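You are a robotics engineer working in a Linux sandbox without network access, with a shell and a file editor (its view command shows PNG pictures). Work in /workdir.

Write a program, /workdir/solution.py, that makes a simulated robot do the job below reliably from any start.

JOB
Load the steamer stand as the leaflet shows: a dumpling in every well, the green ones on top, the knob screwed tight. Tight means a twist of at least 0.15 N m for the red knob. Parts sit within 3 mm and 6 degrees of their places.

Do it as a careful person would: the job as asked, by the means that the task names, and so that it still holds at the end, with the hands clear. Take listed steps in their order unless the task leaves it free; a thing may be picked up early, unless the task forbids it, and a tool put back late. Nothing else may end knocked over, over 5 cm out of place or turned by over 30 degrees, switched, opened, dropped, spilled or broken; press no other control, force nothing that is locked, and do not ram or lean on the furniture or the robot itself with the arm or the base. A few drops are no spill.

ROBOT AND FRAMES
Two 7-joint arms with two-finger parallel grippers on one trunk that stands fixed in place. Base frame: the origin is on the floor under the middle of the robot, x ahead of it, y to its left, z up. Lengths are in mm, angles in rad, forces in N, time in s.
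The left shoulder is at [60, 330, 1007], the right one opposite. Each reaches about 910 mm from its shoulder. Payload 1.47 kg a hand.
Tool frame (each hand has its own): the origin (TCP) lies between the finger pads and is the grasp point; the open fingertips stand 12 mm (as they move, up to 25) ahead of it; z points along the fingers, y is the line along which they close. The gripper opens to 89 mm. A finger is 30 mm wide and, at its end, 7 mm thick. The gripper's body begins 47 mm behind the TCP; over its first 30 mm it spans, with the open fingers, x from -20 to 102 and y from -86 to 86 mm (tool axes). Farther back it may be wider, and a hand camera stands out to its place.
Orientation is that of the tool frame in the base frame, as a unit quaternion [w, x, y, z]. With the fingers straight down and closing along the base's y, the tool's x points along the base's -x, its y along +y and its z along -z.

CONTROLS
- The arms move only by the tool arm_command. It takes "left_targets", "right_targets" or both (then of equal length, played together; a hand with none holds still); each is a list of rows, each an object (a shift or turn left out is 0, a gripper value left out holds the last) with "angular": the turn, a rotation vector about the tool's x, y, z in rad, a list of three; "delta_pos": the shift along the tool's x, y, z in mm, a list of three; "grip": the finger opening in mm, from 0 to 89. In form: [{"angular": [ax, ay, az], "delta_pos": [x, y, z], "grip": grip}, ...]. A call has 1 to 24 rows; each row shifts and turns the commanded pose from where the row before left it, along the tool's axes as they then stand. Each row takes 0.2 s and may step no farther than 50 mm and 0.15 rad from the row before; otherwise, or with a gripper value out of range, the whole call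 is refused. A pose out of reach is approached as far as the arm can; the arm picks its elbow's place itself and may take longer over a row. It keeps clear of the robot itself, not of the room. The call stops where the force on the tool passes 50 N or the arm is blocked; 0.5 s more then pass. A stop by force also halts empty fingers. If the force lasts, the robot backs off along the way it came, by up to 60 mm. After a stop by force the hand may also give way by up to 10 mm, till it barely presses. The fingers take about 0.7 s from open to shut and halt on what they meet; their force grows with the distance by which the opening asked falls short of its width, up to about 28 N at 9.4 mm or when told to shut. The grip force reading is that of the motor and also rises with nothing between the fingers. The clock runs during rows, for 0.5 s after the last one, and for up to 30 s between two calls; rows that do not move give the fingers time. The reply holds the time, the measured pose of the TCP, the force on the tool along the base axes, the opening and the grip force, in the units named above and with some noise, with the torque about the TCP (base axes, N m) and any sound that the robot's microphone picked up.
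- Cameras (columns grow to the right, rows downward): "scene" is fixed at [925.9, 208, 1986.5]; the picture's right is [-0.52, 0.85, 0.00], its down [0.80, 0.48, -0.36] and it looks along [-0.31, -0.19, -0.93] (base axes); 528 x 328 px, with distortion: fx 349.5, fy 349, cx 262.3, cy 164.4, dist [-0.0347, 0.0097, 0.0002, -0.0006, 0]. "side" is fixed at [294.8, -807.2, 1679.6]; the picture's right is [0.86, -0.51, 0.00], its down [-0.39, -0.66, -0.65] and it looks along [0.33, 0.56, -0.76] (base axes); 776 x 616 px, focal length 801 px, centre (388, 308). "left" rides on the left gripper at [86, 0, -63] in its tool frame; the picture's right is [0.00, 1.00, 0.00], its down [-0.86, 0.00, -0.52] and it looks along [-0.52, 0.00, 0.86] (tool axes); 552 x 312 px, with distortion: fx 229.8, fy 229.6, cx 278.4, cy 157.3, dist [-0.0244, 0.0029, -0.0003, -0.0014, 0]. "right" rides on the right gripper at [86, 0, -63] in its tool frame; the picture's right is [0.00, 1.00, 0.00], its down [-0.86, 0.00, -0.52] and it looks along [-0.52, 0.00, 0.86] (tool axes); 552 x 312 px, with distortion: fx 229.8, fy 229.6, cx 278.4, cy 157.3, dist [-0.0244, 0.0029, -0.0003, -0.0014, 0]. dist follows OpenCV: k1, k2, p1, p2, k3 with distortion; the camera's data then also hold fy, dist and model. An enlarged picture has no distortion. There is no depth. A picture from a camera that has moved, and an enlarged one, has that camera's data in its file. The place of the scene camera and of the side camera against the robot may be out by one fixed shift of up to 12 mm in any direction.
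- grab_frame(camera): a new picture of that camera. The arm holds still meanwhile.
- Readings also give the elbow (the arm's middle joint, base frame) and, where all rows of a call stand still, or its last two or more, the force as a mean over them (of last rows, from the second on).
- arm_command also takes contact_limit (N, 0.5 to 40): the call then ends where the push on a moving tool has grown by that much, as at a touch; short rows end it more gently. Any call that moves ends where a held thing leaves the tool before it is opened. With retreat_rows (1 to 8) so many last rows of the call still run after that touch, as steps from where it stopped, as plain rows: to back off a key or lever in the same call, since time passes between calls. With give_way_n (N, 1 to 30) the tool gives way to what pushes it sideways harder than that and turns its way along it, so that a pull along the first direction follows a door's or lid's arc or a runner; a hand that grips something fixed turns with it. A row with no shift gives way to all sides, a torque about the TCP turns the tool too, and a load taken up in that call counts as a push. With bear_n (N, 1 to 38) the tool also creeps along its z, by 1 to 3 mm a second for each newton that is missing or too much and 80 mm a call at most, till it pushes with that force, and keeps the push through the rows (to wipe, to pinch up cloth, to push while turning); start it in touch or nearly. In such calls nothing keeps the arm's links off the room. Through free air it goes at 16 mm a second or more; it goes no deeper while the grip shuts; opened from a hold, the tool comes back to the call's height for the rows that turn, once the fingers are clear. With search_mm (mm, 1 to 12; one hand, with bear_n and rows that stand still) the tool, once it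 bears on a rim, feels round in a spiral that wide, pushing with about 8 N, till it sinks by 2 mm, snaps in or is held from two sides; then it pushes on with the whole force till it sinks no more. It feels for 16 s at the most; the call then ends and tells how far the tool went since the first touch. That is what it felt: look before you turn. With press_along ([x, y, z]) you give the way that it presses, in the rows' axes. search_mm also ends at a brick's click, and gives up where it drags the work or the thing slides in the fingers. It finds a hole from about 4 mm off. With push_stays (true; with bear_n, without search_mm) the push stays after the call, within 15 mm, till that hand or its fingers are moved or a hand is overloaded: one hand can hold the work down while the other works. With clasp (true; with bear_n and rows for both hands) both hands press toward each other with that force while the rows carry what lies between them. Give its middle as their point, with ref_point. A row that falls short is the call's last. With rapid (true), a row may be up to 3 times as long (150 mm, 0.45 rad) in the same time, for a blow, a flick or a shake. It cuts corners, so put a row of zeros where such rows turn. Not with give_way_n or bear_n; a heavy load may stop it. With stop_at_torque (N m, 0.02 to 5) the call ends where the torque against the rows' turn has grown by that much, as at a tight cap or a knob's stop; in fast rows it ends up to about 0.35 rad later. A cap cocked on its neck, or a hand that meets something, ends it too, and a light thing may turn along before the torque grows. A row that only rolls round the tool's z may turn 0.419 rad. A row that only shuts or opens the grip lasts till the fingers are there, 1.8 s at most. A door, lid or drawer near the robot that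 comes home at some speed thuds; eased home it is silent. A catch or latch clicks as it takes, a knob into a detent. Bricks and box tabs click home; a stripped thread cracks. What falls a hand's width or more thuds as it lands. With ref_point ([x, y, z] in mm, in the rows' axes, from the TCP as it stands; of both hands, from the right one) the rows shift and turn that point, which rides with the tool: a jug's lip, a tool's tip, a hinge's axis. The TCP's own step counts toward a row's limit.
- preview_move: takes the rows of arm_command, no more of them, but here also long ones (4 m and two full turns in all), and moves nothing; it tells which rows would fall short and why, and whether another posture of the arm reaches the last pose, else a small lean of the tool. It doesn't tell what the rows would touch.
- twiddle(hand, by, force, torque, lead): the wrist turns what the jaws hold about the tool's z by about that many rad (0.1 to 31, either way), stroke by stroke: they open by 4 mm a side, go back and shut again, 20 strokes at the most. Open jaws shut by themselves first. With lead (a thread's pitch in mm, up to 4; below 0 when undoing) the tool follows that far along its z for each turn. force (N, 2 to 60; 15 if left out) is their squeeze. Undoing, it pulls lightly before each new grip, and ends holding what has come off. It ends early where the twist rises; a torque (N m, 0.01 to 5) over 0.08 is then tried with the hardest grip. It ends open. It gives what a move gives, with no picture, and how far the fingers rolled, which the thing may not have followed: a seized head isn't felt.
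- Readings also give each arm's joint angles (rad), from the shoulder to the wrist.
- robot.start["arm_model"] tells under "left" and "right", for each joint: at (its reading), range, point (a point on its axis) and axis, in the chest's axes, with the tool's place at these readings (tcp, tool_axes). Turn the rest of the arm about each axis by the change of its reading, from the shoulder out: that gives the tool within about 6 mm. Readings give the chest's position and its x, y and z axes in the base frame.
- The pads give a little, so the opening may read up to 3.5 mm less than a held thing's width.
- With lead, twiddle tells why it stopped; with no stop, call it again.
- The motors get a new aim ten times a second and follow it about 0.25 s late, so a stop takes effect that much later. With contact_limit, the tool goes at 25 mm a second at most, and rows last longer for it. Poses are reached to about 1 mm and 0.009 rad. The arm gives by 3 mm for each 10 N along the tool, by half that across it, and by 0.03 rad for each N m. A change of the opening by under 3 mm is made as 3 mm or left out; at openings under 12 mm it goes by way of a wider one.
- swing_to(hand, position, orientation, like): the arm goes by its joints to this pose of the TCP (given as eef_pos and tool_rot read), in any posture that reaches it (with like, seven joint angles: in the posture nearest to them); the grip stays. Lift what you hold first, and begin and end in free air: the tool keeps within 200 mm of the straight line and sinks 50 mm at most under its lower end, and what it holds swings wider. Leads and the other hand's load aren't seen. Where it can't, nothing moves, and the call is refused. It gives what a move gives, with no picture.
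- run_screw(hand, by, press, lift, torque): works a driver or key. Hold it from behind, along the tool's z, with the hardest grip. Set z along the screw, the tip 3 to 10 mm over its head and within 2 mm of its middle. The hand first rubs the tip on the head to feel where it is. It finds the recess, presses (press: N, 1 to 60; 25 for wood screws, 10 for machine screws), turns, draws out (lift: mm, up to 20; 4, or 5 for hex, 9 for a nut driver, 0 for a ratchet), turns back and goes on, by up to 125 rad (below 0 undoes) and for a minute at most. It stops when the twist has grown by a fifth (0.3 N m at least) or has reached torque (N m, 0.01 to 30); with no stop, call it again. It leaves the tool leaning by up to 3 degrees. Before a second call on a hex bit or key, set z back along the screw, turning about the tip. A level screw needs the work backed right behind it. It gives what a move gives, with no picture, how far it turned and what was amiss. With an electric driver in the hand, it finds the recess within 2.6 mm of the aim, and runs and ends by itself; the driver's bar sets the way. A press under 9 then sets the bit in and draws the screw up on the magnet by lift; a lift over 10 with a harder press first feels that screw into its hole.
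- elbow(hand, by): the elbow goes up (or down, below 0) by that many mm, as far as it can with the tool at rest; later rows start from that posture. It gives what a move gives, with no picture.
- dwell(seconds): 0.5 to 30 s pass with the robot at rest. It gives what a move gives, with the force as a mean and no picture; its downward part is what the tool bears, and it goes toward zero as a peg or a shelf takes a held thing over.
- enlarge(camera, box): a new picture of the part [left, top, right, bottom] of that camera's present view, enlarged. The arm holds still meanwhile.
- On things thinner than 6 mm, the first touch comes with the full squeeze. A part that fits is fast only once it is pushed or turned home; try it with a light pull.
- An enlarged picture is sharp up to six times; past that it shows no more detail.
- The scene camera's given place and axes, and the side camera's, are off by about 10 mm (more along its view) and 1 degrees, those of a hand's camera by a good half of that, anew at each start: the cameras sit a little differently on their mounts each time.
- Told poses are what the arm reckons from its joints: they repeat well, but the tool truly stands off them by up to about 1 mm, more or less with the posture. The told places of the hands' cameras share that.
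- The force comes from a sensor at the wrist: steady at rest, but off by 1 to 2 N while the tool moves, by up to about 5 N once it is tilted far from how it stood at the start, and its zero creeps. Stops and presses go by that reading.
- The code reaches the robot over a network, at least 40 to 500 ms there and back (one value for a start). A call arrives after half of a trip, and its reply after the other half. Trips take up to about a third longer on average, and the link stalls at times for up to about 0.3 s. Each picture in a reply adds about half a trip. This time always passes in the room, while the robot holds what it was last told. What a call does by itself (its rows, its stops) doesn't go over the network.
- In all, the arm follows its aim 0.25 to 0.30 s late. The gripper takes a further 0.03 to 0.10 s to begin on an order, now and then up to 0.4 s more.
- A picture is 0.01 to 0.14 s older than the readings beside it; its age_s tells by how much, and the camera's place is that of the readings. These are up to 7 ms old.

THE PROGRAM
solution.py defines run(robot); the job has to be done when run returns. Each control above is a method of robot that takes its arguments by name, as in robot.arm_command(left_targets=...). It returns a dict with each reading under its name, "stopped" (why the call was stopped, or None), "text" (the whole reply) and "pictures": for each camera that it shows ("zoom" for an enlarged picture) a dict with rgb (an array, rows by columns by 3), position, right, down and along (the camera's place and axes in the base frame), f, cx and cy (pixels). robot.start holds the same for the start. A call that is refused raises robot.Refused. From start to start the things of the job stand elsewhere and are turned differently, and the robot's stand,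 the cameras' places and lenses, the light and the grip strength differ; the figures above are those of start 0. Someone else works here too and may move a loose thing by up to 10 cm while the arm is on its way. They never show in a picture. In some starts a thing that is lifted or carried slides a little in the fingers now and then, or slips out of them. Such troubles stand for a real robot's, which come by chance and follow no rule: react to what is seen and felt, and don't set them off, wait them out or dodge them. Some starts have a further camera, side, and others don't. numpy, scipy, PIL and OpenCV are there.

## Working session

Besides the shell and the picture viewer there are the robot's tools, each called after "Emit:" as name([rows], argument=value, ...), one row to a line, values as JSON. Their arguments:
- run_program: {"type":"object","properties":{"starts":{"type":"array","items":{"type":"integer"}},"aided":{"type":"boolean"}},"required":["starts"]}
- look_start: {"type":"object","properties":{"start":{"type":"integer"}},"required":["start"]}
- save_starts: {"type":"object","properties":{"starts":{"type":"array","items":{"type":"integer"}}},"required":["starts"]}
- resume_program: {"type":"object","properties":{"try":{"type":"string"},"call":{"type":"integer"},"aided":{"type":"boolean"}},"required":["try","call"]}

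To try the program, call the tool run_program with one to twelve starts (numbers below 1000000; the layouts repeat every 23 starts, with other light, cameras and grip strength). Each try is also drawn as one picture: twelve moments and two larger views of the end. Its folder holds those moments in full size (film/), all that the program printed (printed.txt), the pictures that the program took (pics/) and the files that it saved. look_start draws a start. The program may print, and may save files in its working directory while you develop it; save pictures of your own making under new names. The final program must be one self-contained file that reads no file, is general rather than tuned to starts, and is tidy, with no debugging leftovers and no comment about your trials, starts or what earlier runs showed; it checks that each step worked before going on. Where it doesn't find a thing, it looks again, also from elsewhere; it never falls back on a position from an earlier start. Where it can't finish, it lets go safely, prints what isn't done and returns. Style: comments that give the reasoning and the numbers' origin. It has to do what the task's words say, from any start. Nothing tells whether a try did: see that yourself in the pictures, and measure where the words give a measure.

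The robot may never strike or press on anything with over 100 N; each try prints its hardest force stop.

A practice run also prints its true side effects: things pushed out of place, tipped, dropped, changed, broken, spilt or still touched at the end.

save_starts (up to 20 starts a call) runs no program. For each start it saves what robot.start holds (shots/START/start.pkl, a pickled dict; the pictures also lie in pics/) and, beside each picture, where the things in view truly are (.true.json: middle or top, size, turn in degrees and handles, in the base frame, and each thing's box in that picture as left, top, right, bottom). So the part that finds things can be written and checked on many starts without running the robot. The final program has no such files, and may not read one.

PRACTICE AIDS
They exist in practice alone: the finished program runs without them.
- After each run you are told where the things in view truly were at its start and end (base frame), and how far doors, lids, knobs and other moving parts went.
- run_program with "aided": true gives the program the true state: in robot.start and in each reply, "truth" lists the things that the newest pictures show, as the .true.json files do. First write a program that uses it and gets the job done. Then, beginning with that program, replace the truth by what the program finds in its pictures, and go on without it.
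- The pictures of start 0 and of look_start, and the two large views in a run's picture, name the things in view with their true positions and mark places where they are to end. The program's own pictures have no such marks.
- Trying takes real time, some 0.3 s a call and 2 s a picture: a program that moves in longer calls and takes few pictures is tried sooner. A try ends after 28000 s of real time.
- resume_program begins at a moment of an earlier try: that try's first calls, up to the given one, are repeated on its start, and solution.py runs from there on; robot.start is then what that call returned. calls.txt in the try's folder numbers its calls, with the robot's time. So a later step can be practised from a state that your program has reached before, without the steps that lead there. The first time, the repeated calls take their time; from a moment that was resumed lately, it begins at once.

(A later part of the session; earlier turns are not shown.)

Emit:
run_program(starts=[100,110,2,21,6,10,9,19,7,96], aided=true)

```text
start 100: the program ran to its end; ended at 1326 s after 764 calls; force stops 0; side effects: none; picture: runs/036_start100/film.png
truly, at the start (base frame, mm): steamer stand middle [628.0, -60.0, 853.0], turned -90.0 degrees; short spacer middle [494.0, -191.0, 780.0], turned 178.0 degrees; steamer plate middle [603.0, 461.0, 777.0], turned -23.0 degrees; wheat dumpling middle [639.0, -184.0, 783.0], turned -6.0 degrees; wheat dumpling middle [568.0, -164.0, 783.0], turned -175.0 degrees; wheat dumpling middle [543.0, -230.0, 783.0], turned 91.0 degrees; wheat dumpling middle [679.0, -295.0, 783.0], turned 50.0 degrees; long spacer middle [766.0, -144.0, 769.0], turned 97.0 degrees; steamer plate middle [566.0, 252.0,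 777.0], turned -70.0 degrees; wheat dumpling middle [710.0, -503.0, 783.0], turned -50.0 degrees; wheat dumpling middle [540.0, -320.0, 783.0], turned -154.0 degrees; wheat dumpling middle [675.0, -399.0, 783.0], turned -171.0 degrees; wheat dumpling middle [609.0, -246.0, 783.0], turned -101.0 degrees; long spacer middle [495.0, -80.0, 788.0], turned -170.0 degrees; steamer plate middle [650.0, 104.0, 777.0], turned -50.0 degrees; spinach dumpling middle [536.0, -386.0, 783.0], turned -81.0 degrees
truly, at the end (base frame, mm): steamer stand middle [628.0, -60.0, 853.0], turned -90.0 degrees; short spacer middle [627.0, -60.0, 792.0], turned -180.0 degrees; steamer plate middle [628.0, -60.0, 903.0], turned -90.0 degrees; wheat dumpling middle [658.0, -91.0, 821.0], turned 34.0 degrees; wheat dumpling middle [658.0, -30.0, 821.0], turned 125.0 degrees; wheat dumpling middle [597.0, -90.0, 821.0], turned 101.0 degrees; wheat dumpling middle [598.0, -91.0, 867.0], turned 69.0 degrees; long spacer middle [628.0, -60.0, 876.0], turned -22.0 degrees; steamer plate middle [628.0, -60.0, 857.0], turned -90.0 degrees; wheat dumpling middle [598.0, -28.0, 867.0], turned 8.0 degrees; wheat dumpling middle [659.0, -29.0, 867.0], turned -130.0 degrees; wheat dumpling middle [659.0, -90.0, 867.0], turned -167.0 degrees; wheat dumpling middle [597.0, -30.0, 821.0], turned -97.0 degrees; long spacer middle [627.0, -60.0, 830.0], turned -141.0 degrees; steamer plate middle [627.0, -60.0, 811.0], turned -91.0 degrees; spinach dumpling middle [659.0, -30.0, 913.0], turned -47.0 degrees
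The stand is loaded and its knob is tight.
real 1549

start 110: the program ran to its end; ended at 1811 s after 1008 calls; force stops 0; side effects: none; picture: runs/036_start110/film.png
truly, at the start (base frame, mm): steamer stand middle [622.0, 47.0, 853.0], turned -90.0 degrees; short spacer middle [627.0, -47.0, 780.0], turned 164.0 degrees; steamer plate middle [594.0, 546.0, 777.0], turned -179.0 degrees; wheat dumpling middle [780.0, -14.0, 774.0], turned -24.0 degrees; wheat dumpling middle [737.0, -183.0, 778.0], turned -8.0 degrees; wheat dumpling middle [531.0, -144.0, 783.0], turned 104.0 degrees; wheat dumpling middle [670.0, -211.0, 783.0], turned 137.0 degrees; long spacer middle [594.0, -339.0, 788.0], turned 99.0 degrees; steamer plate middle [559.0, 359.0, 777.0], turned -70.0 degrees; wheat dumpling middle [597.0, -395.0, 783.0], turned -62.0 degrees; wheat dumpling middle [534.0, -213.0, 783.0], turned -154.0 degrees; wheat dumpling middle [673.0, -280.0, 783.0], turned -145.0 degrees; wheat dumpling middle [639.0, -120.0, 783.0], turned 156.0 degrees; long spacer middle [594.0, -269.0, 788.0], turned 155.0 degrees; steamer plate middle [643.0, 211.0, 777.0], turned -50.0 degrees; spinach dumpling middle [528.0, -426.0, 778.0], turned -96.0 degrees
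truly, at the end (base frame, mm): steamer stand middle [622.0, 48.0, 853.0], turned -93.0 degrees; short spacer middle [623.0, 48.0, 792.0], turned 173.0 degrees; steamer plate middle [623.0, 47.0, 903.0], turned 86.0 degrees; wheat dumpling middle [590.0, 19.0, 867.0], turned 13.0 degrees; wheat dumpling middle [593.0, 80.0, 867.0], turned 3.0 degrees; wheat dumpling middle [653.0, 77.0, 821.0], turned 106.0 degrees; wheat dumpling middle [590.0, 19.0, 821.0], turned 159.0 degrees; long spacer middle [622.0, 48.0, 876.0], turned 123.0 degrees; steamer plate middle [622.0, 47.0, 857.0], turned -93.0 degrees; wheat dumpling middle [655.0, 76.0, 867.0], turned -5.0 degrees; wheat dumpling middle [593.0, 80.0, 821.0], turned -137.0 degrees; wheat dumpling middle [650.0, 16.0, 867.0], turned -143.0 degrees; wheat dumpling middle [650.0, 17.0, 821.0], turned -152.0 degrees; long spacer middle [623.0, 47.0, 830.0], turned -169.0 degrees; steamer plate middle [622.0, 48.0, 811.0], turned -93.0 degrees; spinach dumpling middle [595.0, 79.0, 913.0], turned -48.0 degrees
Step 18: no green dumpling is to be seen.
Step 18: no green dumpling is to be seen.
The stand is loaded and its knob is tight.
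real 2039

start 2: the program ran to its end; ended at 1359 s after 777 calls; force stops 0; side effects: none; picture: runs/036_start2/film.png
truly, at the start (base frame, mm): steamer stand middle [578.0, -10.0, 853.0], turned -90.0 degrees; short spacer middle [703.0, -204.0, 769.0], turned 83.0 degrees; steamer plate middle [581.0, 487.0, 777.0], turned 87.0 degrees; wheat dumpling middle [630.0, -201.0, 783.0], turned 73.0 degrees; wheat dumpling middle [559.0, -341.0, 783.0], turned 71.0 degrees; wheat dumpling middle [556.0, -136.0, 783.0], turned -108.0 degrees; wheat dumpling middle [626.0, -268.0, 783.0], turned 137.0 degrees; long spacer middle [680.0, -239.0, 788.0], turned 70.0 degrees; steamer plate middle [516.0, 302.0, 777.0], turned -70.0 degrees; wheat dumpling middle [561.0, -420.0, 783.0], turned 123.0 degrees; wheat dumpling middle [490.0, -270.0, 783.0], turned -154.0 degrees; wheat dumpling middle [481.0, -345.0, 783.0], turned 101.0 degrees; wheat dumpling middle [559.0, -196.0, 783.0], turned -101.0 degrees; long spacer middle [467.0, -18.0, 788.0], turned 90.0 degrees; steamer plate middle [600.0, 154.0, 777.0], turned -50.0 degrees; spinach dumpling middle [465.0, -106.0, 783.0], turned 131.0 degrees
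truly, at the end (base frame, mm): steamer stand middle [576.0, -10.0, 853.0], turned -94.0 degrees; short spacer middle [576.0, -9.0, 914.0], turned -63.0 degrees; steamer plate middle [576.0, -10.0, 903.0], turned -5.0 degrees; wheat dumpling middle [549.0, 24.0, 821.0], turned 80.0 degrees; wheat dumpling middle [543.0, -38.0, 867.0], turned -2.0 degrees; wheat dumpling middle [610.0, 18.0, 821.0], turned -136.0 degrees; wheat dumpling middle [543.0, -36.0, 821.0], turned 153.0 degrees; long spacer middle [576.0, -9.0, 876.0], turned 93.0 degrees; steamer plate middle [577.0, -10.0, 857.0], turned -95.0 degrees; wheat dumpling middle [549.0, 23.0, 867.0], turned 169.0 degrees; wheat dumpling middle [609.0, 18.0, 867.0], turned -153.0 degrees; wheat dumpling middle [605.0, -42.0, 867.0], turned 117.0 degrees; wheat dumpling middle [604.0, -42.0, 821.0], turned -95.0 degrees; long spacer middle [577.0, -10.0, 830.0], turned 93.0 degrees; steamer plate middle [576.0, -9.0, 811.0], turned -94.0 degrees; spinach dumpling middle [548.0, 24.0, 913.0], turned 162.0 degrees
Step 8: a part slipped out of the fingers.
The stand is loaded and its knob is tight.
real 1656

start 21: the program ran to its end; ended at 2482 s after 1363 calls; force stops 0; side effects: none; picture: runs/036_start21/film.png
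truly, at the start (base frame, mm): steamer stand middle [678.0, 40.0, 853.0], turned -90.0 degrees; short spacer middle [555.0, 59.0, 780.0], turned -133.0 degrees; steamer plate middle [643.0, 582.0, 777.0], turned 166.0 degrees; wheat dumpling middle [577.0, -211.0, 783.0], turned -140.0 degrees; wheat dumpling middle [659.0, -291.0, 783.0], turned 71.0 degrees; wheat dumpling middle [557.0, 141.0, 783.0], turned 149.0 degrees; wheat dumpling middle [792.0, -164.0, 779.0], turned -71.0 degrees; long spacer middle [663.0, -50.0, 788.0], turned 26.0 degrees; steamer plate middle [616.0, 352.0, 777.0], turned -70.0 degrees; wheat dumpling middle [721.0, -66.0, 783.0], turned 50.0 degrees; wheat dumpling middle [555.0, -55.0, 783.0], turned -121.0 degrees; wheat dumpling middle [571.0, -479.0, 774.0], turned 102.0 degrees; wheat dumpling middle [725.0, -178.0, 783.0], turned 178.0 degrees; long spacer middle [596.0, -108.0, 788.0], turned -119.0 degrees; steamer plate middle [700.0, 204.0, 777.0], turned -50.0 degrees; spinach dumpling middle [549.0, -284.0, 783.0], turned -64.0 degrees
truly, at the end (base frame, mm): steamer stand middle [685.0, 43.0, 853.0], turned -98.0 degrees; short spacer middle [684.0, 44.0, 792.0], turned -119.0 degrees; steamer plate middle [685.0, 44.0, 903.0], turned 171.0 degrees; wheat dumpling middle [659.0, 77.0, 821.0], turned -128.0 degrees; wheat dumpling middle [720.0, 70.0, 867.0], turned 141.0 degrees; wheat dumpling middle [719.0, 68.0, 821.0], turned 141.0 degrees; wheat dumpling middle [650.0, 19.0, 867.0], turned -49.0 degrees; long spacer middle [685.0, 43.0, 830.0], turned -38.0 degrees; steamer plate middle [685.0, 44.0, 857.0], turned -98.0 degrees; wheat dumpling middle [710.0, 9.0, 821.0], turned 65.0 degrees; wheat dumpling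 middle [712.0, 9.0, 867.0], turned -109.0 degrees; wheat dumpling middle [659.0, 78.0, 867.0], turned -68.0 degrees; wheat dumpling middle [650.0, 18.0, 821.0], turned 175.0 degrees; long spacer middle [685.0, 43.0, 876.0], turned -146.0 degrees; steamer plate middle [685.0, 43.0, 811.0], turned -98.0 degrees; spinach dumpling middle [710.0, 10.0, 913.0], turned -77.0 degrees
Step 4: the fingers missed the wheat dumpling.
Step 20: the knob is not in the fingers as it should be.
Step 20: the knob is not on the rod.
Step 20: a knob is not where it was.
Step 20: a knob is not where it was.
Step 20: no knob is to be seen.
Step 20: no knob is to be seen.
Step 20: a knob is not where it was.
Not finished: the knob could not be put on.
Still to go on: knob.
real 2508

start 6: the program ran to its end; ended at 1592 s after 782 calls; force stops 0; side effects: none; picture: runs/036_start6/film.png
truly, at the start (base frame, mm): steamer stand middle [628.0, 40.0, 853.0], turned -90.0 degrees; short spacer middle [497.0, 27.0, 780.0], turned 163.0 degrees; steamer plate middle [599.0, 562.0, 777.0], turned 26.0 degrees; wheat dumpling middle [680.0, -151.0, 783.0], turned 73.0 degrees; wheat dumpling middle [588.0, -285.0, 783.0], turned -86.0 degrees; wheat dumpling middle [614.0, -132.0, 783.0], turned 167.0 degrees; wheat dumpling middle [522.0, -55.0, 783.0], turned 119.0 degrees; long spacer middle [578.0, -78.0, 788.0], turned 113.0 degrees; steamer plate middle [566.0, 352.0, 777.0], turned -70.0 degrees; wheat dumpling middle [729.0, -382.0, 783.0], turned -3.0 degrees; wheat dumpling middle [527.0, -201.0, 783.0], turned 119.0 degrees; wheat dumpling middle [658.0, -226.0, 783.0], turned 72.0 degrees; wheat dumpling middle [724.0, -222.0, 783.0], turned 55.0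 degrees; long spacer middle [543.0, -136.0, 788.0], turned 43.0 degrees; steamer plate middle [650.0, 204.0, 777.0], turned -50.0 degrees; spinach dumpling middle [502.0, -285.0, 783.0], turned -15.0 degrees
truly, at the end (base frame, mm): steamer stand middle [629.0, 39.0, 853.0], turned -90.0 degrees; short spacer middle [630.0, 38.0, 792.0], turned 161.0 degrees; steamer plate middle [629.0, 39.0, 903.0], turned 0.0 degrees; wheat dumpling middle [661.0, 70.0, 821.0], turned -13.0 degrees; wheat dumpling middle [600.0, 8.0, 867.0], turned -59.0 degrees; wheat dumpling middle [660.0, 9.0, 821.0], turned -151.0 degrees; wheat dumpling middle [600.0, 70.0, 821.0], turned 109.0 degrees; long spacer middle [629.0, 39.0, 830.0], turned 112.0 degrees; steamer plate middle [629.0, 39.0, 857.0], turned -90.0 degrees; wheat dumpling middle [600.0, 68.0, 867.0], turned 36.0 degrees; wheat dumpling middle [600.0, 9.0, 821.0], turned 174.0 degrees; wheat dumpling middle [660.0, 9.0, 867.0], turned 92.0 degrees; wheat dumpling middle [661.0, 68.0, 867.0], turned 62.0 degrees; long spacer middle [629.0, 39.0, 876.0], turned 52.0 degrees; steamer plate middle [630.0, 39.0, 811.0], turned -90.0 degrees; spinach dumpling middle [659.0, 10.0, 913.0], turned 4.0 degrees
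Step 14: a part slipped out of the fingers.
The stand is loaded and its knob is tight.
real 1823

start 10: the program ran to its end; ended at 1300 s after 811 calls; force stops 0; side effects: none; picture: runs/036_start10/film.png
truly, at the start (base frame, mm): steamer stand middle [678.0, 40.0, 853.0], turned -90.0 degrees; short spacer middle [558.0, 176.0, 780.0], turned 156.0 degrees; steamer plate middle [743.0, 565.0, 777.0], turned 47.0 degrees; wheat dumpling middle [730.0, -151.0, 783.0], turned 73.0 degrees; wheat dumpling middle [659.0, -291.0, 783.0], turned 71.0 degrees; wheat dumpling middle [587.0, -151.0, 783.0], turned 104.0 degrees; wheat dumpling middle [764.0, -258.0, 783.0], turned 31.0 degrees; long spacer middle [546.0, 20.0, 788.0], turned -152.0 degrees; steamer plate middle [616.0, 352.0, 777.0], turned -70.0 degrees; wheat dumpling middle [635.0, -369.0, 783.0], turned -139.0 degrees; wheat dumpling middle [648.0, -110.0, 783.0], turned -83.0 degrees; wheat dumpling middle [753.0, -331.0, 783.0], turned -23.0 degrees; wheat dumpling middle [562.0, -86.0, 783.0], turned -156.0 degrees; long spacer middle [571.0, -214.0, 788.0], turned 47.0 degrees; steamer plate middle [700.0, 204.0, 777.0], turned -50.0 degrees; spinach dumpling middle [556.0, -312.0, 783.0], turned 77.0 degrees
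truly, at the end (base frame, mm): steamer stand middle [678.0, 41.0, 853.0], turned -96.0 degrees; short spacer middle [679.0, 40.0, 792.0], turned 137.0 degrees; steamer plate middle [678.0, 41.0, 903.0], turned -8.0 degrees; wheat dumpling middle [645.0, 15.0, 821.0], turned 92.0 degrees; wheat dumpling middle [713.0, 67.0, 867.0], turned 86.0 degrees; wheat dumpling middle [651.0, 74.0, 821.0], turned 103.0 degrees; wheat dumpling middle [706.0, 8.0, 867.0], turned 61.0 degrees; long spacer middle [678.0, 40.0, 830.0], turned -163.0 degrees; steamer plate middle [678.0, 41.0, 857.0], turned -97.0 degrees; wheat dumpling middle [653.0, 76.0, 867.0], turned -126.0 degrees; wheat dumpling middle [706.0, 7.0, 821.0], turned -82.0 degrees; wheat dumpling middle [644.0, 15.0, 867.0], turned -4.0 degrees; wheat dumpling middle [712.0, 68.0, 821.0], turned -144.0 degrees; long spacer middle [678.0, 41.0, 876.0], turned 47.0 degrees; steamer plate middle [678.0, 41.0, 811.0], turned -97.0 degrees; spinach dumpling middle [704.0, 8.0, 913.0], turned 86.0 degrees
Step 13: the fingers missed the long spacer.
The stand is loaded and its knob is tight.
real 1592

start 9: the program ran to its end; ended at 2158 s after 1087 calls; force stops 0; side effects: none; picture: runs/036_start9/film.png
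truly, at the start (base frame, mm): steamer stand middle [578.0, -10.0, 853.0], turned -90.0 degrees; short spacer middle [558.0, -147.0, 780.0], turned 127.0 degrees; steamer plate middle [530.0, 497.0, 777.0], turned 12.0 degrees; wheat dumpling middle [630.0, -201.0, 783.0], turned 73.0 degrees; wheat dumpling middle [591.0, -353.0, 783.0], turned 58.0 degrees; wheat dumpling middle [466.0, -210.0, 783.0], turned -169.0 degrees; wheat dumpling middle [675.0, -266.0, 783.0], turned -49.0 degrees; long spacer middle [480.0, -385.0, 788.0], turned 111.0 degrees; steamer plate middle [516.0, 302.0, 777.0], turned -70.0 degrees; wheat dumpling middle [634.0, -530.0, 774.0], turned -151.0 degrees; wheat dumpling middle [490.0, -270.0, 783.0], turned -154.0 degrees; wheat dumpling middle [459.0, -442.0, 783.0], turned 77.0 degrees; wheat dumpling middle [559.0, -196.0, 783.0], turned -101.0 degrees; long spacer middle [460.0, 3.0, 788.0], turned 32.0 degrees; steamer plate middle [600.0, 154.0, 777.0], turned -50.0 degrees; spinach dumpling middle [461.0, -139.0, 783.0], turned 76.0 degrees
truly, at the end (base frame, mm): steamer stand middle [578.0, -9.0, 853.0], turned -94.0 degrees; short spacer middle [578.0, -10.0, 914.0], turned 140.0 degrees; steamer plate middle [578.0, -9.0, 903.0], turned -3.0 degrees; wheat dumpling middle [611.0, 20.0, 821.0], turned -15.0 degrees; wheat dumpling middle [607.0, -41.0, 867.0], turned 99.0 degrees; wheat dumpling middle [607.0, -42.0, 821.0], turned -153.0 degrees; wheat dumpling middle [551.0, 23.0, 867.0], turned -12.0 degrees; long spacer middle [577.0, -10.0, 876.0], turned 140.0 degrees; steamer plate middle [578.0, -9.0, 857.0], turned -93.0 degrees; wheat dumpling middle [546.0, -39.0, 867.0], turned 98.0 degrees; wheat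 dumpling middle [550.0, 24.0, 821.0], turned -139.0 degrees; wheat dumpling middle [546.0, -37.0, 821.0], turned 113.0 degrees; wheat dumpling middle [610.0, 19.0, 867.0], turned -6.0 degrees; long spacer middle [578.0, -9.0, 830.0], turned 18.0 degrees; steamer plate middle [578.0, -9.0, 811.0], turned 87.0 degrees; spinach dumpling middle [610.0, 20.0, 913.0], turned 91.0 degrees
Step 3: a part slipped out of the fingers.
Step 6: a part slipped out of the fingers.
Step 12: a wheat dumpling is not where it was.
Step 20: a part slipped out of the fingers.
The stand is loaded and its knob is tight.
real 2301

start 19: the program ran to its end; ended at 2081 s after 1072 calls; force stops 0; side effects: none; picture: runs/036_start19/film.png
truly, at the start (base frame, mm): steamer stand middle [628.0, -10.0, 853.0], turned -90.0 degrees; short spacer middle [719.0, -360.0, 780.0], turned -5.0 degrees; steamer plate middle [692.0, 509.0, 777.0], turned 175.0 degrees; wheat dumpling middle [677.0, -188.0, 783.0], turned -51.0 degrees; wheat dumpling middle [515.0, -266.0, 783.0], turned -35.0 degrees; wheat dumpling middle [523.0, -188.0, 783.0], turned 31.0 degrees; wheat dumpling middle [599.0, -332.0, 783.0], turned -67.0 degrees; long spacer middle [523.0, -72.0, 788.0], turned 155.0 degrees; steamer plate middle [566.0, 302.0, 777.0], turned -70.0 degrees; wheat dumpling middle [655.0, -483.0, 778.0], turned 95.0 degrees; wheat dumpling middle [608.0, -415.0, 783.0], turned 168.0 degrees; wheat dumpling middle [745.0, -413.0, 778.0], turned 9.0 degrees; wheat dumpling middle [609.0, -196.0, 783.0], turned -101.0 degrees; long spacer middle [523.0, 1.0, 788.0], turned -30.0 degrees; steamer plate middle [650.0, 154.0, 777.0], turned -50.0 degrees; spinach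 dumpling middle [536.0, -336.0, 783.0], turned -81.0 degrees
truly, at the end (base frame, mm): steamer stand middle [628.0, -9.0, 853.0], turned -91.0 degrees; short spacer middle [628.0, -8.0, 914.0], turned 19.0 degrees; steamer plate middle [628.0, -9.0, 903.0], turned 89.0 degrees; wheat dumpling middle [659.0, 22.0, 821.0], turned -55.0 degrees; wheat dumpling middle [657.0, -39.0, 867.0], turned -15.0 degrees; wheat dumpling middle [658.0, 21.0, 867.0], turned 100.0 degrees; wheat dumpling middle [658.0, -39.0, 821.0], turned -43.0 degrees; long spacer middle [628.0, -8.0, 876.0], turned 171.0 degrees; steamer plate middle [628.0, -8.0, 857.0], turned -91.0 degrees; wheat dumpling middle [597.0, -38.0, 867.0], turned 87.0 degrees; wheat dumpling middle [597.0, 22.0, 821.0], turned -153.0 degrees; wheat dumpling middle [599.0, 22.0, 867.0], turned 57.0 degrees; wheat dumpling middle [597.0, -39.0, 821.0], turned -79.0 degrees; long spacer middle [627.0, -9.0, 830.0], turned -23.0 degrees; steamer plate middle [627.0, -9.0, 811.0], turned -91.0 degrees; spinach dumpling middle [658.0, -39.0, 913.0], turned -62.0 degrees
Step 6: a wheat dumpling is not where it was.
Step 12: a part slipped out of the fingers.
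The stand is loaded and its knob is tight.
real 2268

start 7: the program ran to its end; ended at 1793 s after 1014 calls; force stops 0; side effects: none; picture: runs/036_start7/film.png
truly, at the start (base frame, mm): steamer stand middle [628.0, 40.0, 853.0], turned -90.0 degrees; short spacer middle [510.0, 220.0, 780.0], turned -95.0 degrees; steamer plate middle [708.0, 573.0, 777.0], turned 161.0 degrees; wheat dumpling middle [702.0, -117.0, 783.0], turned 171.0 degrees; wheat dumpling middle [662.0, -415.0, 783.0], turned 5.0 degrees; wheat dumpling middle [529.0, -116.0, 783.0], turned -82.0 degrees; wheat dumpling middle [613.0, -296.0, 783.0], turned -89.0 degrees; long spacer middle [722.0, 15.0, 788.0], turned 102.0 degrees; steamer plate middle [566.0, 352.0, 777.0], turned -70.0 degrees; wheat dumpling middle [728.0, -412.0, 783.0], turned -79.0 degrees; wheat dumpling middle [529.0, -198.0, 783.0], turned 97.0 degrees; wheat dumpling middle [700.0, -250.0, 783.0], turned -14.0 degrees; wheat dumpling middle [689.0, -352.0, 783.0], turned 65.0 degrees; long spacer middle [496.0, -69.0, 788.0], turned 117.0 degrees; steamer plate middle [650.0, 204.0, 777.0], turned -50.0 degrees; spinach dumpling middle [608.0, -414.0, 783.0], turned -1.0 degrees
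truly, at the end (base frame, mm): steamer stand middle [628.0, 40.0, 853.0], turned -95.0 degrees; short spacer middle [627.0, 39.0, 914.0], turned -122.0 degrees; steamer plate middle [628.0, 40.0, 903.0], turned 86.0 degrees; wheat dumpling middle [655.0, 8.0, 821.0], turned -169.0 degrees; wheat dumpling middle [594.0, 11.0, 867.0], turned 36.0 degrees; wheat dumpling middle [660.0, 69.0, 821.0], turned -68.0 degrees; wheat dumpling middle [600.0, 73.0, 821.0], turned -42.0 degrees; long spacer middle [627.0, 40.0, 830.0], turned 63.0 degrees; steamer plate middle [628.0, 39.0, 857.0], turned -95.0 degrees; wheat dumpling middle [600.0, 71.0, 867.0], turned -28.0 degrees; wheat dumpling middle [660.0, 66.0, 867.0], turned 138.0 degrees; wheat dumpling middle [595.0, 12.0, 821.0], turned 1.0 degrees; wheat dumpling middle [655.0, 7.0, 867.0], turned 96.0 degrees; long spacer middle [628.0, 40.0, 876.0], turned 108.0 degrees; steamer plate middle [628.0, 40.0, 811.0], turned -95.0 degrees; spinach dumpling middle [596.0, 13.0, 913.0], turned 49.0 degrees
Step 5: a part slipped out of the fingers.
Step 16: a part slipped out of the fingers.
Step 16: a part slipped out of the fingers.
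The stand is loaded and its knob is tight.
real 2058

start 96: the program ran to its end; ended at 2349 s after 1534 calls; force stops 8, the hardest at 76 N; side effects: st spacer0 is still touched; st plate0 is still touched; st ball10 is still touched; st knob is still touched; st ball11 is still touched; picture: runs/036_start96/film.png
truly, at the start (base frame, mm): steamer stand middle [678.0, 40.0, 853.0], turned -90.0 degrees; short spacer middle [570.0, 128.0, 780.0], turned 157.0 degrees; steamer plate middle [673.0, 587.0, 777.0], turned 150.0 degrees; wheat dumpling middle [573.0, -135.0, 783.0], turned -103.0 degrees; wheat dumpling middle [659.0, -291.0, 783.0], turned 71.0 degrees; wheat dumpling middle [550.0, -58.0, 783.0], turned -153.0 degrees; wheat dumpling middle [695.0, -479.0, 774.0], turned 16.0 degrees; long spacer middle [551.0, 25.0, 788.0], turned -97.0 degrees; steamer plate middle [616.0, 352.0, 777.0], turned -70.0 degrees; wheat dumpling middle [608.0, -79.0, 783.0], turned 87.0 degrees; wheat dumpling middle [727.0, -216.0, 783.0], turned 164.0 degrees; wheat dumpling middle [598.0, -439.0, 779.0], turned 148.0 degrees; wheat dumpling middle [668.0, -138.0, 783.0], turned 164.0 degrees; long spacer middle [607.0, -204.0, 788.0], turned -145.0 degrees; steamer plate middle [700.0, 204.0, 777.0], turned -50.0 degrees; spinach dumpling middle [731.0, -151.0, 783.0], turned 42.0 degrees
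truly, at the end (base frame, mm): steamer stand middle [545.0, 594.0, 953.0], turned -36.0 degrees; short spacer middle [545.0, 598.0, 1013.0], turned -138.0 degrees; steamer plate middle [545.0, 597.0, 1003.0], turned -125.0 degrees; wheat dumpling middle [588.0, 602.0, 967.0], turned -51.0 degrees; wheat dumpling middle [537.0, 637.0, 964.0], turned -154.0 degrees; wheat dumpling middle [537.0, 634.0, 919.0], turned -85.0 degrees; wheat dumpling middle [502.0, 587.0, 967.0], turned -107.0 degrees; long spacer middle [546.0, 592.0, 929.0], turned -44.0 degrees; steamer plate middle [545.0, 595.0, 957.0], turned -35.0 degrees; wheat dumpling middle [588.0, 598.0, 921.0], turned 142.0 degrees; wheat dumpling middle [502.0, 585.0, 921.0], turned -121.0 degrees; wheat dumpling middle [551.0, 552.0, 969.0], turned -138.0 degrees; wheat dumpling middle [551.0, 550.0, 923.0], turned -137.0 degrees; long spacer middle [546.0, 596.0, 975.0], turned -94.0 degrees; steamer plate middle [545.0, 592.0, 911.0], turned -35.0 degrees; spinach dumpling middle [539.0, 639.0, 1010.0], turned 102.0 degrees
Step 12: a wheat dumpling is not where it was.
Step 12: a wheat dumpling is not where it was.
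Step 12: a wheat dumpling is not where it was.
Step 12: the fingers missed the wheat dumpling.
Step 12: a wheat dumpling is not where it was.
Step 20: the knob is not on the rod.
Step 20: no knob is to be seen.
Step 20: no knob is to be seen.
Step 20: stopped in row 12 (left hand): the force on the tool passed its limit at 67 N (the readings are from after the stop); the commanded pose is now the measured one.
Step 20: stopped in row 3 (left hand): the force on the tool passed its limit at 60 N (the readings are from after the stop); the commanded pose is now the measured one.
Step 20: stopped in row 3 (left hand): the force on the tool passed its limit at 61 N (the readings are from after the stop); the commanded pose is now the measured one.
Step 20: stopped in row 3 (left hand): the force on the tool passed its limit at 76 N (the readings are from after the stop); the commanded pose is now the measured one.
Step 20: stopped in row 3 (left hand): the force on the tool passed its limit at 70 N (the readings are from after the stop); the commanded pose is now the measured one.
Step 20: stopped in row 3 (left hand): the force on the tool passed its limit at 64 N (the readings are from after the stop); the commanded pose is now the measured one.
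Step 20: stopped in row 3 (left hand): the force on the tool passed its limit at 67 N (the readings are from after the stop); the commanded pose is now the measured one.
Not finished: the knob could not be put on.
Still to go on: knob.
While clearing the left hand away: stopped in row 3 (left hand): the force on the tool passed its limit at 67 N (the readings are from after the stop); the commanded pose is now the measured one.
real 2756
```

```bash
cd /workdir; for s in 96 21; do echo == $s; sed -n '/^19 short/,$p' runs/036_start$s/dbg.txt | grep -v "force on the tool passed" | cut -c1-420 | head -48; done
```

```text
== 96
19 short spacer right [571. 128. 780.] tilt 0 pitch -20 [ 0.  0. 25.] ('final', np.float64(920.5), 0) mark -2.2 clock 1691.3 plan 1.3
  hover [-0.62  0.32 -0.01] 0.98 <[ 0.66  0.56 -0.01] 0 157.0>
   settle [ 0.45 -0.29  0.01] 
  grip 19.5 28.0 err [ 0.85 -0.09 -0.59]
  rim [0.44 0.53 0.08] 0.8 <[ 0.76  1.27 -0.42] 0 -180.0>
  rod [-0.79 -0.8   0.01] 0.9 [678.97  40.46 932.01]
  held [-1.83 -0.03 26.28] moved [-0.63 -0.03  0.19] turn [0.11 0.28 0.04] 0.96 19.5 <[0.14 0.4  0.19] 0 171.0>
   settle [ 0.33  0.22 -0.24] 
  enter [0. 0.] True [  0.53   0.12 -11.64] [ 0.4 -0.4  0.6] [-0.1 -0.2]
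   !! right stopped in row 2 (right hand): the force on the tool changed by as much as was asked; the commanded pose now l [] [674.5  35.7 960.5] [0.7 0.2 0.1]
  down [0.33 0.22 1.66] [0.2 0.1 0.5]
  seated [ 0.   -0.2   1.04] 0.94 tilt 0.0 yaw 45.2 <[-0.02  0.26 -0.46] 0 167.0>
20 knob right [750. -70. 784.] tilt 0 pitch -10 [ 0.   0.  24.7] ('aside', array([570., -55., 784.]), 0) mark -1.8 clock 1726.0 plan 0.9
  hover [-1.46  0.62 -0.02] 0.96 
   settle [-0.64 -0.08 -0.12] 
  grip 31.7 28.1 err [-0.64  0.01  0.42]
  held [-0.31 -0.18 26.46] moved [-0.28 -0.18 -0.16] turn [0.52 0.84 0.09] 0.96 31.7 
   settle [-0.24  0.21 -0.27] 
  lowered [-0.14  0.91  0.23] [ 0.3 -0.1  0.3]
  inspect knob [570.62 -55.02 784.  ] tilt 0 0 match 0.96 0.87 
20 knob left [571. -55. 784.] tilt 0 pitch 0 [ 0.   0.  24.7] ('final', np.float64(943.0), 2) mark -2.8 clock 1511.8 plan 13.9
  hover [0.36 0.21 0.01] 0.97 
   settle [ 0.62 -0.69  1.42] [ 0.02 -0.69  0.02] 
  grip 31.7 27.7 err [ 0.12 -0.09 -0.08]
  rim [ 0.08 -0.87  0.06] 0.74 <[ 0.19 -0.71 -0.44] 0 -180.0>
  rod [-0.11  0.62  0.  ] 0.98 [679.08  39.91 932.  ]
  held [-0.22 -0.04 25.41] moved [-0.19 -0.04 -0.69] turn [ 0.46  0.75 -0.  ] 0.95 31.7 
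   settle [-0.45  0.17 -0.34] 
   !! left stopped in row 9 (left hand): the force on the tool changed by as much as was asked; the commanded pose now li [] [678.1  39.6 973.7] [3.6 0.2 0.2]
   !! left stopped in row 7 (left hand): the force on the tool changed by as much as was asked; the commanded pose now li [] [678.2  39.6 973.7] [1.6 0.6 1.9]
  enter [0. 0.] True [-0.15  0.27 -5.04] [1.6 0.6 1.9] [ 0.9 -0.7]
  knob on [ 0.13 -0.51 -3.19] [1.6 0.6 1.9]
   settle [-0.07 -0.51 -0.1 ] 
  twiddle None [ 1.83  3.09 -3.79] 46.9 ['clock: 1873.1', 'fingers rolled: 17.453', 'strokes: 7']
   settle [ 0.33 -0.31 -0.09] 
  twiddle None [  6.83   3.79 -11.19] 47.2 ['clock: 1937.3', 'fingers rolled: 15.708', 'strokes: 6']
   settle [-0.27  0.59 -0.09] 
  twiddle the twist at the wrist rose to the torque asked for [ 5.83  2.79 -8.49] 47.2 ['clock: 1973.5', 'fingers rolled: 4.52', 'strokes: 4', 'stopped: the twist at the wrist rose to the torque asked for']
  seated [ 0.2   0.2  -2.86] 0.19 tilt 0.0 yaw 45.2 <[-5.73 -1.89 21.64] 0 151.0>
  seated [ 0.85 -0.92  6.04] 0.22 tilt 0.0 yaw 45.2 <[-5.08 -3.01 30.54] 0 151.0>
!!! Step 20: the knob is not on the rod.
survey [686.68  42.41 775.  ] 26 [('wheat', [0.33, 0.2]), ('green', [0.86, 0.76]), ('short', []), ('long ', []), ('knob', []), ('plate', [])]
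!!! Step 20: no knob is to be seen.
survey [686.71  42.89 775.  ] 26 [('wheat', [0.32, 0.2, 0.27]), ('green', [0.86, 0.76]), ('short', []), ('long ', []), ('knob', []), ('plate', [])]
!!! Step 20: no knob is to be seen.
survey [686.43  42.41 775.  ] 26 [('wheat', [0.32]), ('green', [0.86, 0.93, 0.76]), ('short', []), ('long ', []), ('knob', [0.45]), ('plate', [])]
     poses 0.16 [(0.35, 85, -81, 915.7), (0.38, 85, -81, 915.0), (0.42, 75, 117, 923.7), (0.28, 108, 147, 908.6)]
  inspect knob [688.24  30.22 938.26] tilt 75 117 match 0.42 0.71 <[  3.24 -11.78  24.26] 0 151.0>
== 21
19 short spacer left [ 544. -120.  780.] tilt 0 pitch -10 [ 0.  0. 25.] ('final', np.float64(920.5), 0) mark -1.6 clock 1286.3 plan 0.9
  hover [ 0.44 -0.76 -0.01] 0.98 
   settle [ 0.56 -0.62 -0.21] [-0.44  0.38  0.19] 
  grip 20.0 27.5 err [-0.34 -0.12 -0.41]
  rim [ 0.53 -1.17  0.08] 0.79 <[ 0.76 -0.9  -0.42] 0 179.0>
  rod [-0.57 -0.07  0.  ] 0.86 [679.19  40.03 932.  ]
  held [ 0.44 -0.12 23.71] moved [-0.02 -0.12  0.07] turn [-0.4   0.16 -0.07] 0.94 20.0 
   settle [-0.55 -0.06 -0.19] 
  enter [0. 0.] True [ -0.45   0.54 -10.39] [0.  0.5 0.4] [0.1 0. ]
  down [-0.35  0.24  1.51] [-0.3  0.8  0.4]
  seated [-0.05  0.52  1.84] 0.86 tilt 0.0 yaw 43.7 <[ 0.14  0.55 38.34] 0 -138.0>
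  inspect knob [569.92   4.83 784.  ] tilt 0 0 match 0.97 0.89 
20 knob right [570.   5. 784.] tilt 0 pitch 20 [ 0.   0.  24.7] ('aside', array([570., -55., 784.]), 0) mark -1.8 clock 1529.6 plan 14.8
  hover [-0.04 -0.15  0.02] 0.99 
   settle [-1.17  0.81 -0.2 ] [ 0.93 -0.49 -0.1 ] [-0.47  0.71 -0.  ] 
  grip 31.6 28.2 err [-0.27  0.31 -0.4 ]
  held [ 0.37  0.   29.84] moved [0.4 0.  4. ] turn [-1.13  9.59  0.41] 0.38 31.6 
!!! Step 20: the knob is not in the fingers as it should be.
  held [ 0.12 -0.19 25.97] moved [ 0.14 -0.19  0.13] turn [ 1.19 -1.06 -0.43] 0.93 31.6 
   settle [-0.39  0.42 -0.51] [-0.49  0.42 -0.41] [ 0.91 -0.48  0.59] 
  lowered [ 0.51 -0.48  1.29] [ 0.  -0.6 -0.2]
  inspect knob [570.17 -56.19 784.  ] tilt 0 0 match 0.97 0.9 
20 knob left [570. -56. 784.] tilt 0 pitch 0 [ 0.   0.  24.7] ('final', np.float64(943.0), 2) mark -2.8 clock 1511.8 plan 10.9
  hover [0.11 0.05 0.01] 0.96 
   settle [-0.28  0.64 -0.28] [ 0.32 -0.26  0.82] [ 0.22 -0.16 -0.38] 
  grip 31.6 28.2 err [-0.18 -0.06 -0.18]
  rim [-0.13  0.04  0.09] 0.85 <[-0.03 -1.01 -0.41] 0 179.0>
  rod [-0.26 -0.15  0.  ] 0.99 [678.71  39.84 932.  ]
  held [-0.06 -0.08 25.56] moved [ 0.14 -0.08 -0.43] turn [0.52 0.72 0.  ] 0.92 31.6 
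   settle [-0.68  0.22 -0.7 ] [0.32 0.52 0.4 ] [ 0.32 -0.58  0.  ] 
   !! left stopped in row 10 (left hand): the force on the tool changed by as much as was asked; the commanded pose now l [] [677.7  39.5 973. ] [ 2.5 -0.6  1.4]
   !! left stopped in row 7 (left hand): the force on the tool changed by as much as was asked; the commanded pose now li [] [677.9  40.  973.1] [0.1 0.5 0.7]
  enter [0. 0.] True [ 0.02  0.52 -5.8 ] [0.1 0.5 0.7] [ 0.3 -0.2]
  knob on [ 0.1  -0.39 -3.95] [0.1 0.5 0.7]
   settle [-0.1  -0.89 -0.5 ] [1.3  0.51 0.9 ] [-1.1  -0.09  0.  ] 
  twiddle None [ 1.5   1.31 -5.35] 47.2 ['clock: 1712.0', 'fingers rolled: 17.279', 'strokes: 7']
   settle [ 0.4  -0.19 -0.25] 
  twiddle None [  6.6    3.71 -12.25] 47.2 ['clock: 1776.3', 'fingers rolled: 15.533', 'strokes: 6']
   settle [-0.5   0.01 -0.55] [0.2  0.01 0.25] 
  twiddle the twist at the wrist rose to the torque asked for [ 6.2   2.31 -9.05] 46.8 ['clock: 1814.8', 'fingers rolled: 4.939', 'strokes: 4', 'stopped: the twist at the wrist rose to the torque asked for']
  seated [ 0.28 -0.07 -8.8 ] 0.23 tilt 0.0 yaw 43.7 <[-6.02 -4.23 26.7 ] 0 171.0>
  seated [-0.17  0.87  6.4 ] 0.26 tilt 0.0 yaw 43.7 <[-6.46 -3.29 41.9 ] 0 171.0>
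!!! Step 20: the knob is not on the rod.
survey [685.52  44.11 775.  ] 26 [('wheat', []), ('green', []), ('short', []), ('long ', []), ('knob', [0.45]), ('plate', [])]
     poses 0.2 [(0.42, 88, 40, 913.8), (0.34, 30, -94, 907.6), (0.33, 114, 55, 905.2), (0.28, 110, 164, 916.3)]
  inspect knob [692.16  50.11 929.27] tilt 88 40 match 0.42 0.66 <[ 7.16  6.11 26.27] 0 171.0>
20 knob left [692.  50. 929.] tilt 88 pitch -52 [ 5.   0.  24.7] ('aside', array([570., -55., 784.]), 0) mark -6.7 clock 1961.6 plan 15.5
  hover [ -7.88 -13.04   0.04] 0.22 <[-0.72 -6.92 26.31] 0 171.0>
```

```bash
cd /workdir && for s in 036_start96 036_start9; do echo == $s; grep -v -E "settle|lead" runs/$s/dbg.txt | sed -n '/^12 wheat/,/^13 long/p' | cut -c1-190 | head -44; done; echo == 110;  grep -E "^survey|^18 |inspect green" runs/036_start110/dbg.txt | cut -c1-220; grep -h twiddle runs/03[56]*/dbg.txt | sed 's/.*twiddle[^[]*\[\([^]]*\)\].*rolled: \([0-9.]*\).*/\1 \2;/' | tr -s ' ' | tr '\n' ' '
```

```text
== 036_start96
12 wheat dumpling right [ 695. -478.  773.] tilt 159 pitch 159 [ 7.   0.  19.4] ('aside', array([585., -85., 784.]), 159) mark -9.1 clock 662.6 plan 0.9
  hover [0.19 1.3  0.  ] 0.27 <[-0.16  2.   -0.62] 159 16.0>
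!!! Step 12: a wheat dumpling is not where it was.
survey [680.32  41.13 775.  ] 26 [('wheat', [0.59, 0.62, 0.26]), ('green', [1.0, 0.76, 0.95, 0.78]), ('short', [0.94, 0.65]), ('long ', [0.8]), ('knob', [0.93]), ('plate', [77.0])]
  inspect wheat dumpling [ 637.87 -260.1   788.28] tilt 74 106 match 0.0 0.23 
!!! Step 12: a wheat dumpling is not where it was.
survey [680.23  40.93 775.  ] 26 [('wheat', [0.59, 0.31, 0.32]), ('green', [1.0, 0.95, 0.78, 0.76]), ('short', [0.94, 0.65]), ('long ', [0.8]), ('knob', [0.93]), ('plate', [77.0])]
  inspect wheat dumpling [ 694.76 -478.03  773.41] tilt 155 68 match 0.84 0.87 <[-0.24  0.97 -0.59] 159 16.0>
12 wheat dumpling right [ 695. -478.  773.] tilt 155 pitch 159 [ 7.   0.  19.4] ('aside', array([585., -85., 784.]), 155) mark -9.1 clock 931.5 plan 20.8
  hover [0.38 2.85 0.  ] 0.21 <[ 0.14  3.83 -0.59] 159 16.0>
!!! Step 12: a wheat dumpling is not where it was.
survey [680.36  41.01 775.  ] 26 [('wheat', [0.34, 0.2]), ('green', [1.0, 0.78, 0.79, 0.76]), ('short', [0.94]), ('long ', [0.8]), ('knob', [0.93]), ('plate', [77.0])]
  inspect wheat dumpling [ 694.55 -477.98  773.41] tilt 155 68 match 0.77 0.78 <[-0.45  1.02 -0.59] 159 16.0>
12 wheat dumpling right [ 695. -478.  773.] tilt 155 pitch -159 [-7.   0.  19.4] ('aside', array([585., -85., 784.]), 155) mark -9.2 clock 1061.3 plan 16.7
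  hover [-0.27  0.92  0.  ] 0.87 <[-0.71  1.94 -0.59] 159 16.0>
  grip 32.3 20.9 err [-0.06 -0.4  -0.49]
  held [ 0.79  0.04 24.13] moved [6.6  0.04 3.29] turn [ 0.48 -3.01 -0.19] 0.51 34.6 <[-0.49 -0.02 -3.52] 169 68.0>
  lowered [ 0.18 -0.23  0.02] [ 0.1 -0.3  0.2]
  inspect wheat dumpling [581.22 -88.54 783.28] tilt 161 18 match 0.83 0.92 <[ 0.22 -0.54  0.28] 159 70.0>
12 wheat dumpling right [581. -89. 783.] tilt 161 pitch -135 [ 0.   0.  20.4] ('aside', array([585., -85., 789.]), 71) mark -7.7 clock 1113.3 plan 11.8
  hover [2.7  0.89 0.  ] 0.88 <[2.92 0.35 0.28] 159 70.0>
  grip 34.0 9.0 err [-0.7  -0.42 -0.2 ]
  held [ 1.32  0.01 21.11] moved [-0.67  0.01 -0.24] turn [ 0.09 -1.19 -0.09] 0.23 34.3 <[-0.55 -0.87  0.06] 158 65.0>
!!! Step 12: the fingers missed the wheat dumpling.
survey [680.2   40.56 775.  ] 20 [('wheat', [1.0, 0.11]), ('green', [0.99, 1.0, 0.95, 0.76]), ('short', [0.94, 0.56]), ('long ', [0.8]), ('knob', [0.93]), ('plate', [77.0])]
12 wheat dumpling right [584. -88. 783.] tilt 161 pitch -135 [ 0.   0.  20.4] ('aside', array([585., -85., 789.]), 71) mark -9.6 clock 1198.5 plan 0.7
  hover [ 3.37 -0.28  0.  ] 0.52 <[3.29 0.08 0.28] 159 66.0>
  grip 33.7 2.2 err [ 0.43 -0.02 -0.02]
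  held [ 2.82 -0.02 21.93] moved [ 1.74 -0.02 -0.05] turn [ 0.91  0.67 -0.92] 0.56 33.7 <[-0.48  0.02  5.44] 87 102.0>
   !! right stopped in row 8 (right hand): the force on the tool changed by as much as was asked; the commanded pose now l [] [564.8 -84.6 799.2] [-0.4  0.2  0.2]
  lowered [-0.35 -0.38  1.18] [-0.7  0.1  2. ]
  inspect wheat dumpling [585.   -85.   788.58] tilt 71 0 match 0.0 0.37 
!!! Step 12: a wheat dumpling is not where it was.
survey [680.21  40.68 775.  ] 20 [('wheat', [0.8, 0.32, 0.44, 0.31, 0.2]), ('green', [0.99, 1.0, 0.94, 0.75]), ('short', [0.94]), ('long ', [0.8]), ('knob', [0.93]), ('plate', [77.0])]
  inspect wheat dumpling [560.17 -87.83 783.5 ] tilt 0 0 match 0.91 0.86 <[ 0.17 -0.83  0.5 ] 0 174.0>
12 wheat dumpling left [560. -88. 784.] tilt 0 pitch 0 [-5.   0.  24.4] ('final', np.float64(867.0), 0) mark -0.7 clock 1321.6 plan 24.9
  hover [0.63 1.16 0.  ] 0.84 <[0.8  0.33 0.5 ] 0 174.0>
   !! left stopped in row 1 (left hand): the held thing left the tool; the commanded pose is now the measured one [] [562.4 -91.3 801.3] [0.7 0.9 1.3]
  grip 34.6 2.3 err [ 0.3  0.2 -0.1]
  vents 45.0 0
  vents 70.0 0
  held [-4.67  0.02 16.61] moved [ 0.17  0.02 -1.2 ] turn [ 0.32 -0.1  -0.  ] 0.84 34.6 <[0.17 0.38 1.17] 0 -162.0>
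  well [649.27  70.29 852.61] [-0.81 -0.9 ] 0.8304518915832209
  lowered [ 0.21 -0.32  1.99] [0.3 1.7 2.1]
== 036_start9
12 wheat dumpling right [ 634. -530.  774.] tilt 156 pitch -135 [-7.   0.  19.4] ('aside', array([480., 110., 789.]), 71) mark -6.3 clock 1031.0 plan 11.0
  hover [-0.03  0.63  0.  ] 0.83 <[ 0.04  0.69 -0.37] 161 -151.0>
  grip 35.1 3.7 err [ 0.1  -0.38 -0.75]
  held [-6.24  0.03 21.79] moved [-0.69  0.03  1.81] turn [ 0.6  -2.35 -0.6 ] 0.66 34.8 <[ 1.75  0.57 -0.56] 76 127.0>
  lowered [-0.26  0.39  1.1 ] [ 0.3 -0.3  0.1]
  inspect wheat dumpling [480.   110.   788.58] tilt 71 45 match 0.0 0.12 
!!! Step 12: a wheat dumpling is not where it was.
survey [578.5   -9.43 775.  ] 20 [('wheat', [0.81]), ('green', [0.94, 0.89, 0.8, 0.77]), ('short', [0.95]), ('long ', [0.91]), ('knob', [0.98]), ('plate', [69.0])]
  inspect wheat dumpling [453.06  80.46 783.5 ] tilt 0 0 match 0.92 0.82 <[ 0.06 -0.54  0.5 ] 0 112.0>
12 wheat dumpling left [453.  80. 784.] tilt 0 pitch 0 [-5.   0.  24.4] ('final', np.float64(867.0), 0) mark -0.7 clock 1251.0 plan 19.9
  hover [-0.66 -0.35  0.  ] 0.8 <[-0.6  -0.89  0.5 ] 0 112.0>
  grip 35.1 3.1 err [0.7  0.06 0.4 ]
  vents 45.0 0
  vents 70.0 0
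  held [-5.28 -0.24 17.46] moved [ 0.15 -0.24 -0.83] turn [ 3.18 -1.24  0.01] 0.9 34.8 <[-0.03 -0.1   0.63] 0 102.0>
  well [547.84 -40.82 852.82] [-0.81 -0.91] 0.9817942467460703
  lowered [ 0.08 -0.17  1.14] [ 0.3 -0.4 -1.9]
  placed [-0.5  -0.91  0.  ] 0.86 <[-1.66 -0.73  0.32] 0 102.0>
13 long spacer right [ 480. -386.  788.] tilt 0 pitch 0 [ 0.  0. 25.] ('final', np.float64(877.0), 0) mark -0.2 clock 1221.2 plan 0.1
== 110
survey [622.63  46.05 775.  ] 26 [('wheat', [0.97, 0.97, 0.96, 0.96, 0.9, 0.85, 0.84, 0.83]), ('green', [0.99, 0.86, 0.78]), ('short', [0.92, 0.87]), ('long ', [0.9, 0.89]), ('knob', [0.92]), ('plate', [92.0, 66.0, 64.0]
  inspect green dumpling [ 598.83 -209.74  783.5 ] tilt 0 0 match 0.9 0.96 
  inspect green dumpling [ 513.86 -289.18  783.5 ] tilt 0 0 match 0.86 0.95 
  inspect green dumpling [ 697.3  -378.89  783.5 ] tilt 0 0 match 0.89 0.98 
survey [622.71  46.29 775.  ] 26 [('wheat', [0.44, 0.22]), ('green', []), ('short', [0.87]), ('long ', []), ('knob', [1.0]), ('plate', [])]
survey [623.13  46.03 775.  ] 20 [('wheat', []), ('green', [0.81]), ('short', [0.87]), ('long ', []), ('knob', [1.0]), ('plate', [])]
  inspect green dumpling [ 527.49 -426.45  778.63] tilt 31 -93 match 0.87 0.89 <[-0.51 -0.45  0.63] 28 -97.0>
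18 green dumpling right [ 527. -426.  779.] tilt 31 pitch 0 [ 0.   0.  24.4] ('aside', array([525., -85., 784.]), 0) mark -0.1 clock 1447.4 plan 26.7
  inspect green dumpling [524.89 -85.05 783.5 ] tilt 0 0 match 0.89 0.91 <[-0.11 -0.05  0.5 ] 0 -65.0>
18 green dumpling left [525. -85. 784.] tilt 0 pitch 0 [-5.   0.  24.4] ('final', np.float64(912.5), 0) mark -0.7 clock 1375.2 plan 12.5
-0.45 0.16 -5.42 17.628;  -0.45 0.26 -13.62 15.708;  -0.35 -0.14 -10.42 4.014; -0.09 -0.01 -6.98 19.024;  1.31 0.19 -12.48 15.708;  1.11 0.29 -11.08 2.304; -0.09 -0.01 -7.13 20.071;  -0.09 0.09 -13.43 15.708;  -0.29 -0.11 -10.13 1.885; -0.41 0.47 -7.11 19.199;  -1.31 0.37 -13.51 15.708;  -1.01 -0.43 -10.31 2.321; -0.39 -0.64 -6.93 20.071;  -0.49 -0.44 -12.33 15.533;  -0.29 -0.14 -10.73 1.885; -0.59 -0.16 -7.44 20.246;  -0.39 0.24 -14.04 15.533;  -0.69 0.74 -10.74 1.902;  2.69 2.4 -3.39 17.628;  4.09 2.2 -13.99 15.708;  3.39 1.9 -8.59 4.049; -0.42 -0.37 -7.94 19.024;  -0.72 -0.17 -12.34 15.708;  -0.02 -0.27 -10.24 2.339; -0.95 -0.08 -5.52 19.373;  -0.45 0.32 -11.72 15.533;  -0.35 -0.28 -10.22 2.321;  0.39 -0.18 -8.28 20.595;  1.29 -0.98 -11.28 15.533;  0.99 -0.88 -11.18 1.885; -0.12 -0.06 -4.8 17.279;  0.28 0.14 -10. 15.708; -0.22 0.44 -9.3 4.503; -0.03 -0.5 -6.59 19.548;  -1.53 0.3 -10.69 15.533;  -0.13 0.7 -10.39 2.286; -0.35 -0.67 -6.08 19.548;  0.15 -0.47 -10.58 15.708; -0.45 -0.67 -9.68 2.304;  1.5 1.31 -5.35 17.279;  6.6 3.71 -12.25 15.533;  6.2 2.31 -9.05 4.939; -0.53 -1.09 -4.01 19.024;  1.17 0.31 -11.71 15.708; -0.33 -0.69 -9.91 2.286;  0.1 0.14 -5.88 17.279;  1.2 -0.16 -12.18 15.708;  0.1 1.14 -10.28 4.939;  0.04 -0.73 -6.44 16.581;  0.54 0.57 -12.54 15.708;  -0.06 -0.03 -10.54 5.376;  1.83 3.09 -3.79 17.453;  6.83 3.79 -11.19 15.708;  5.83 2.79 -8.49 4.52; 
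```

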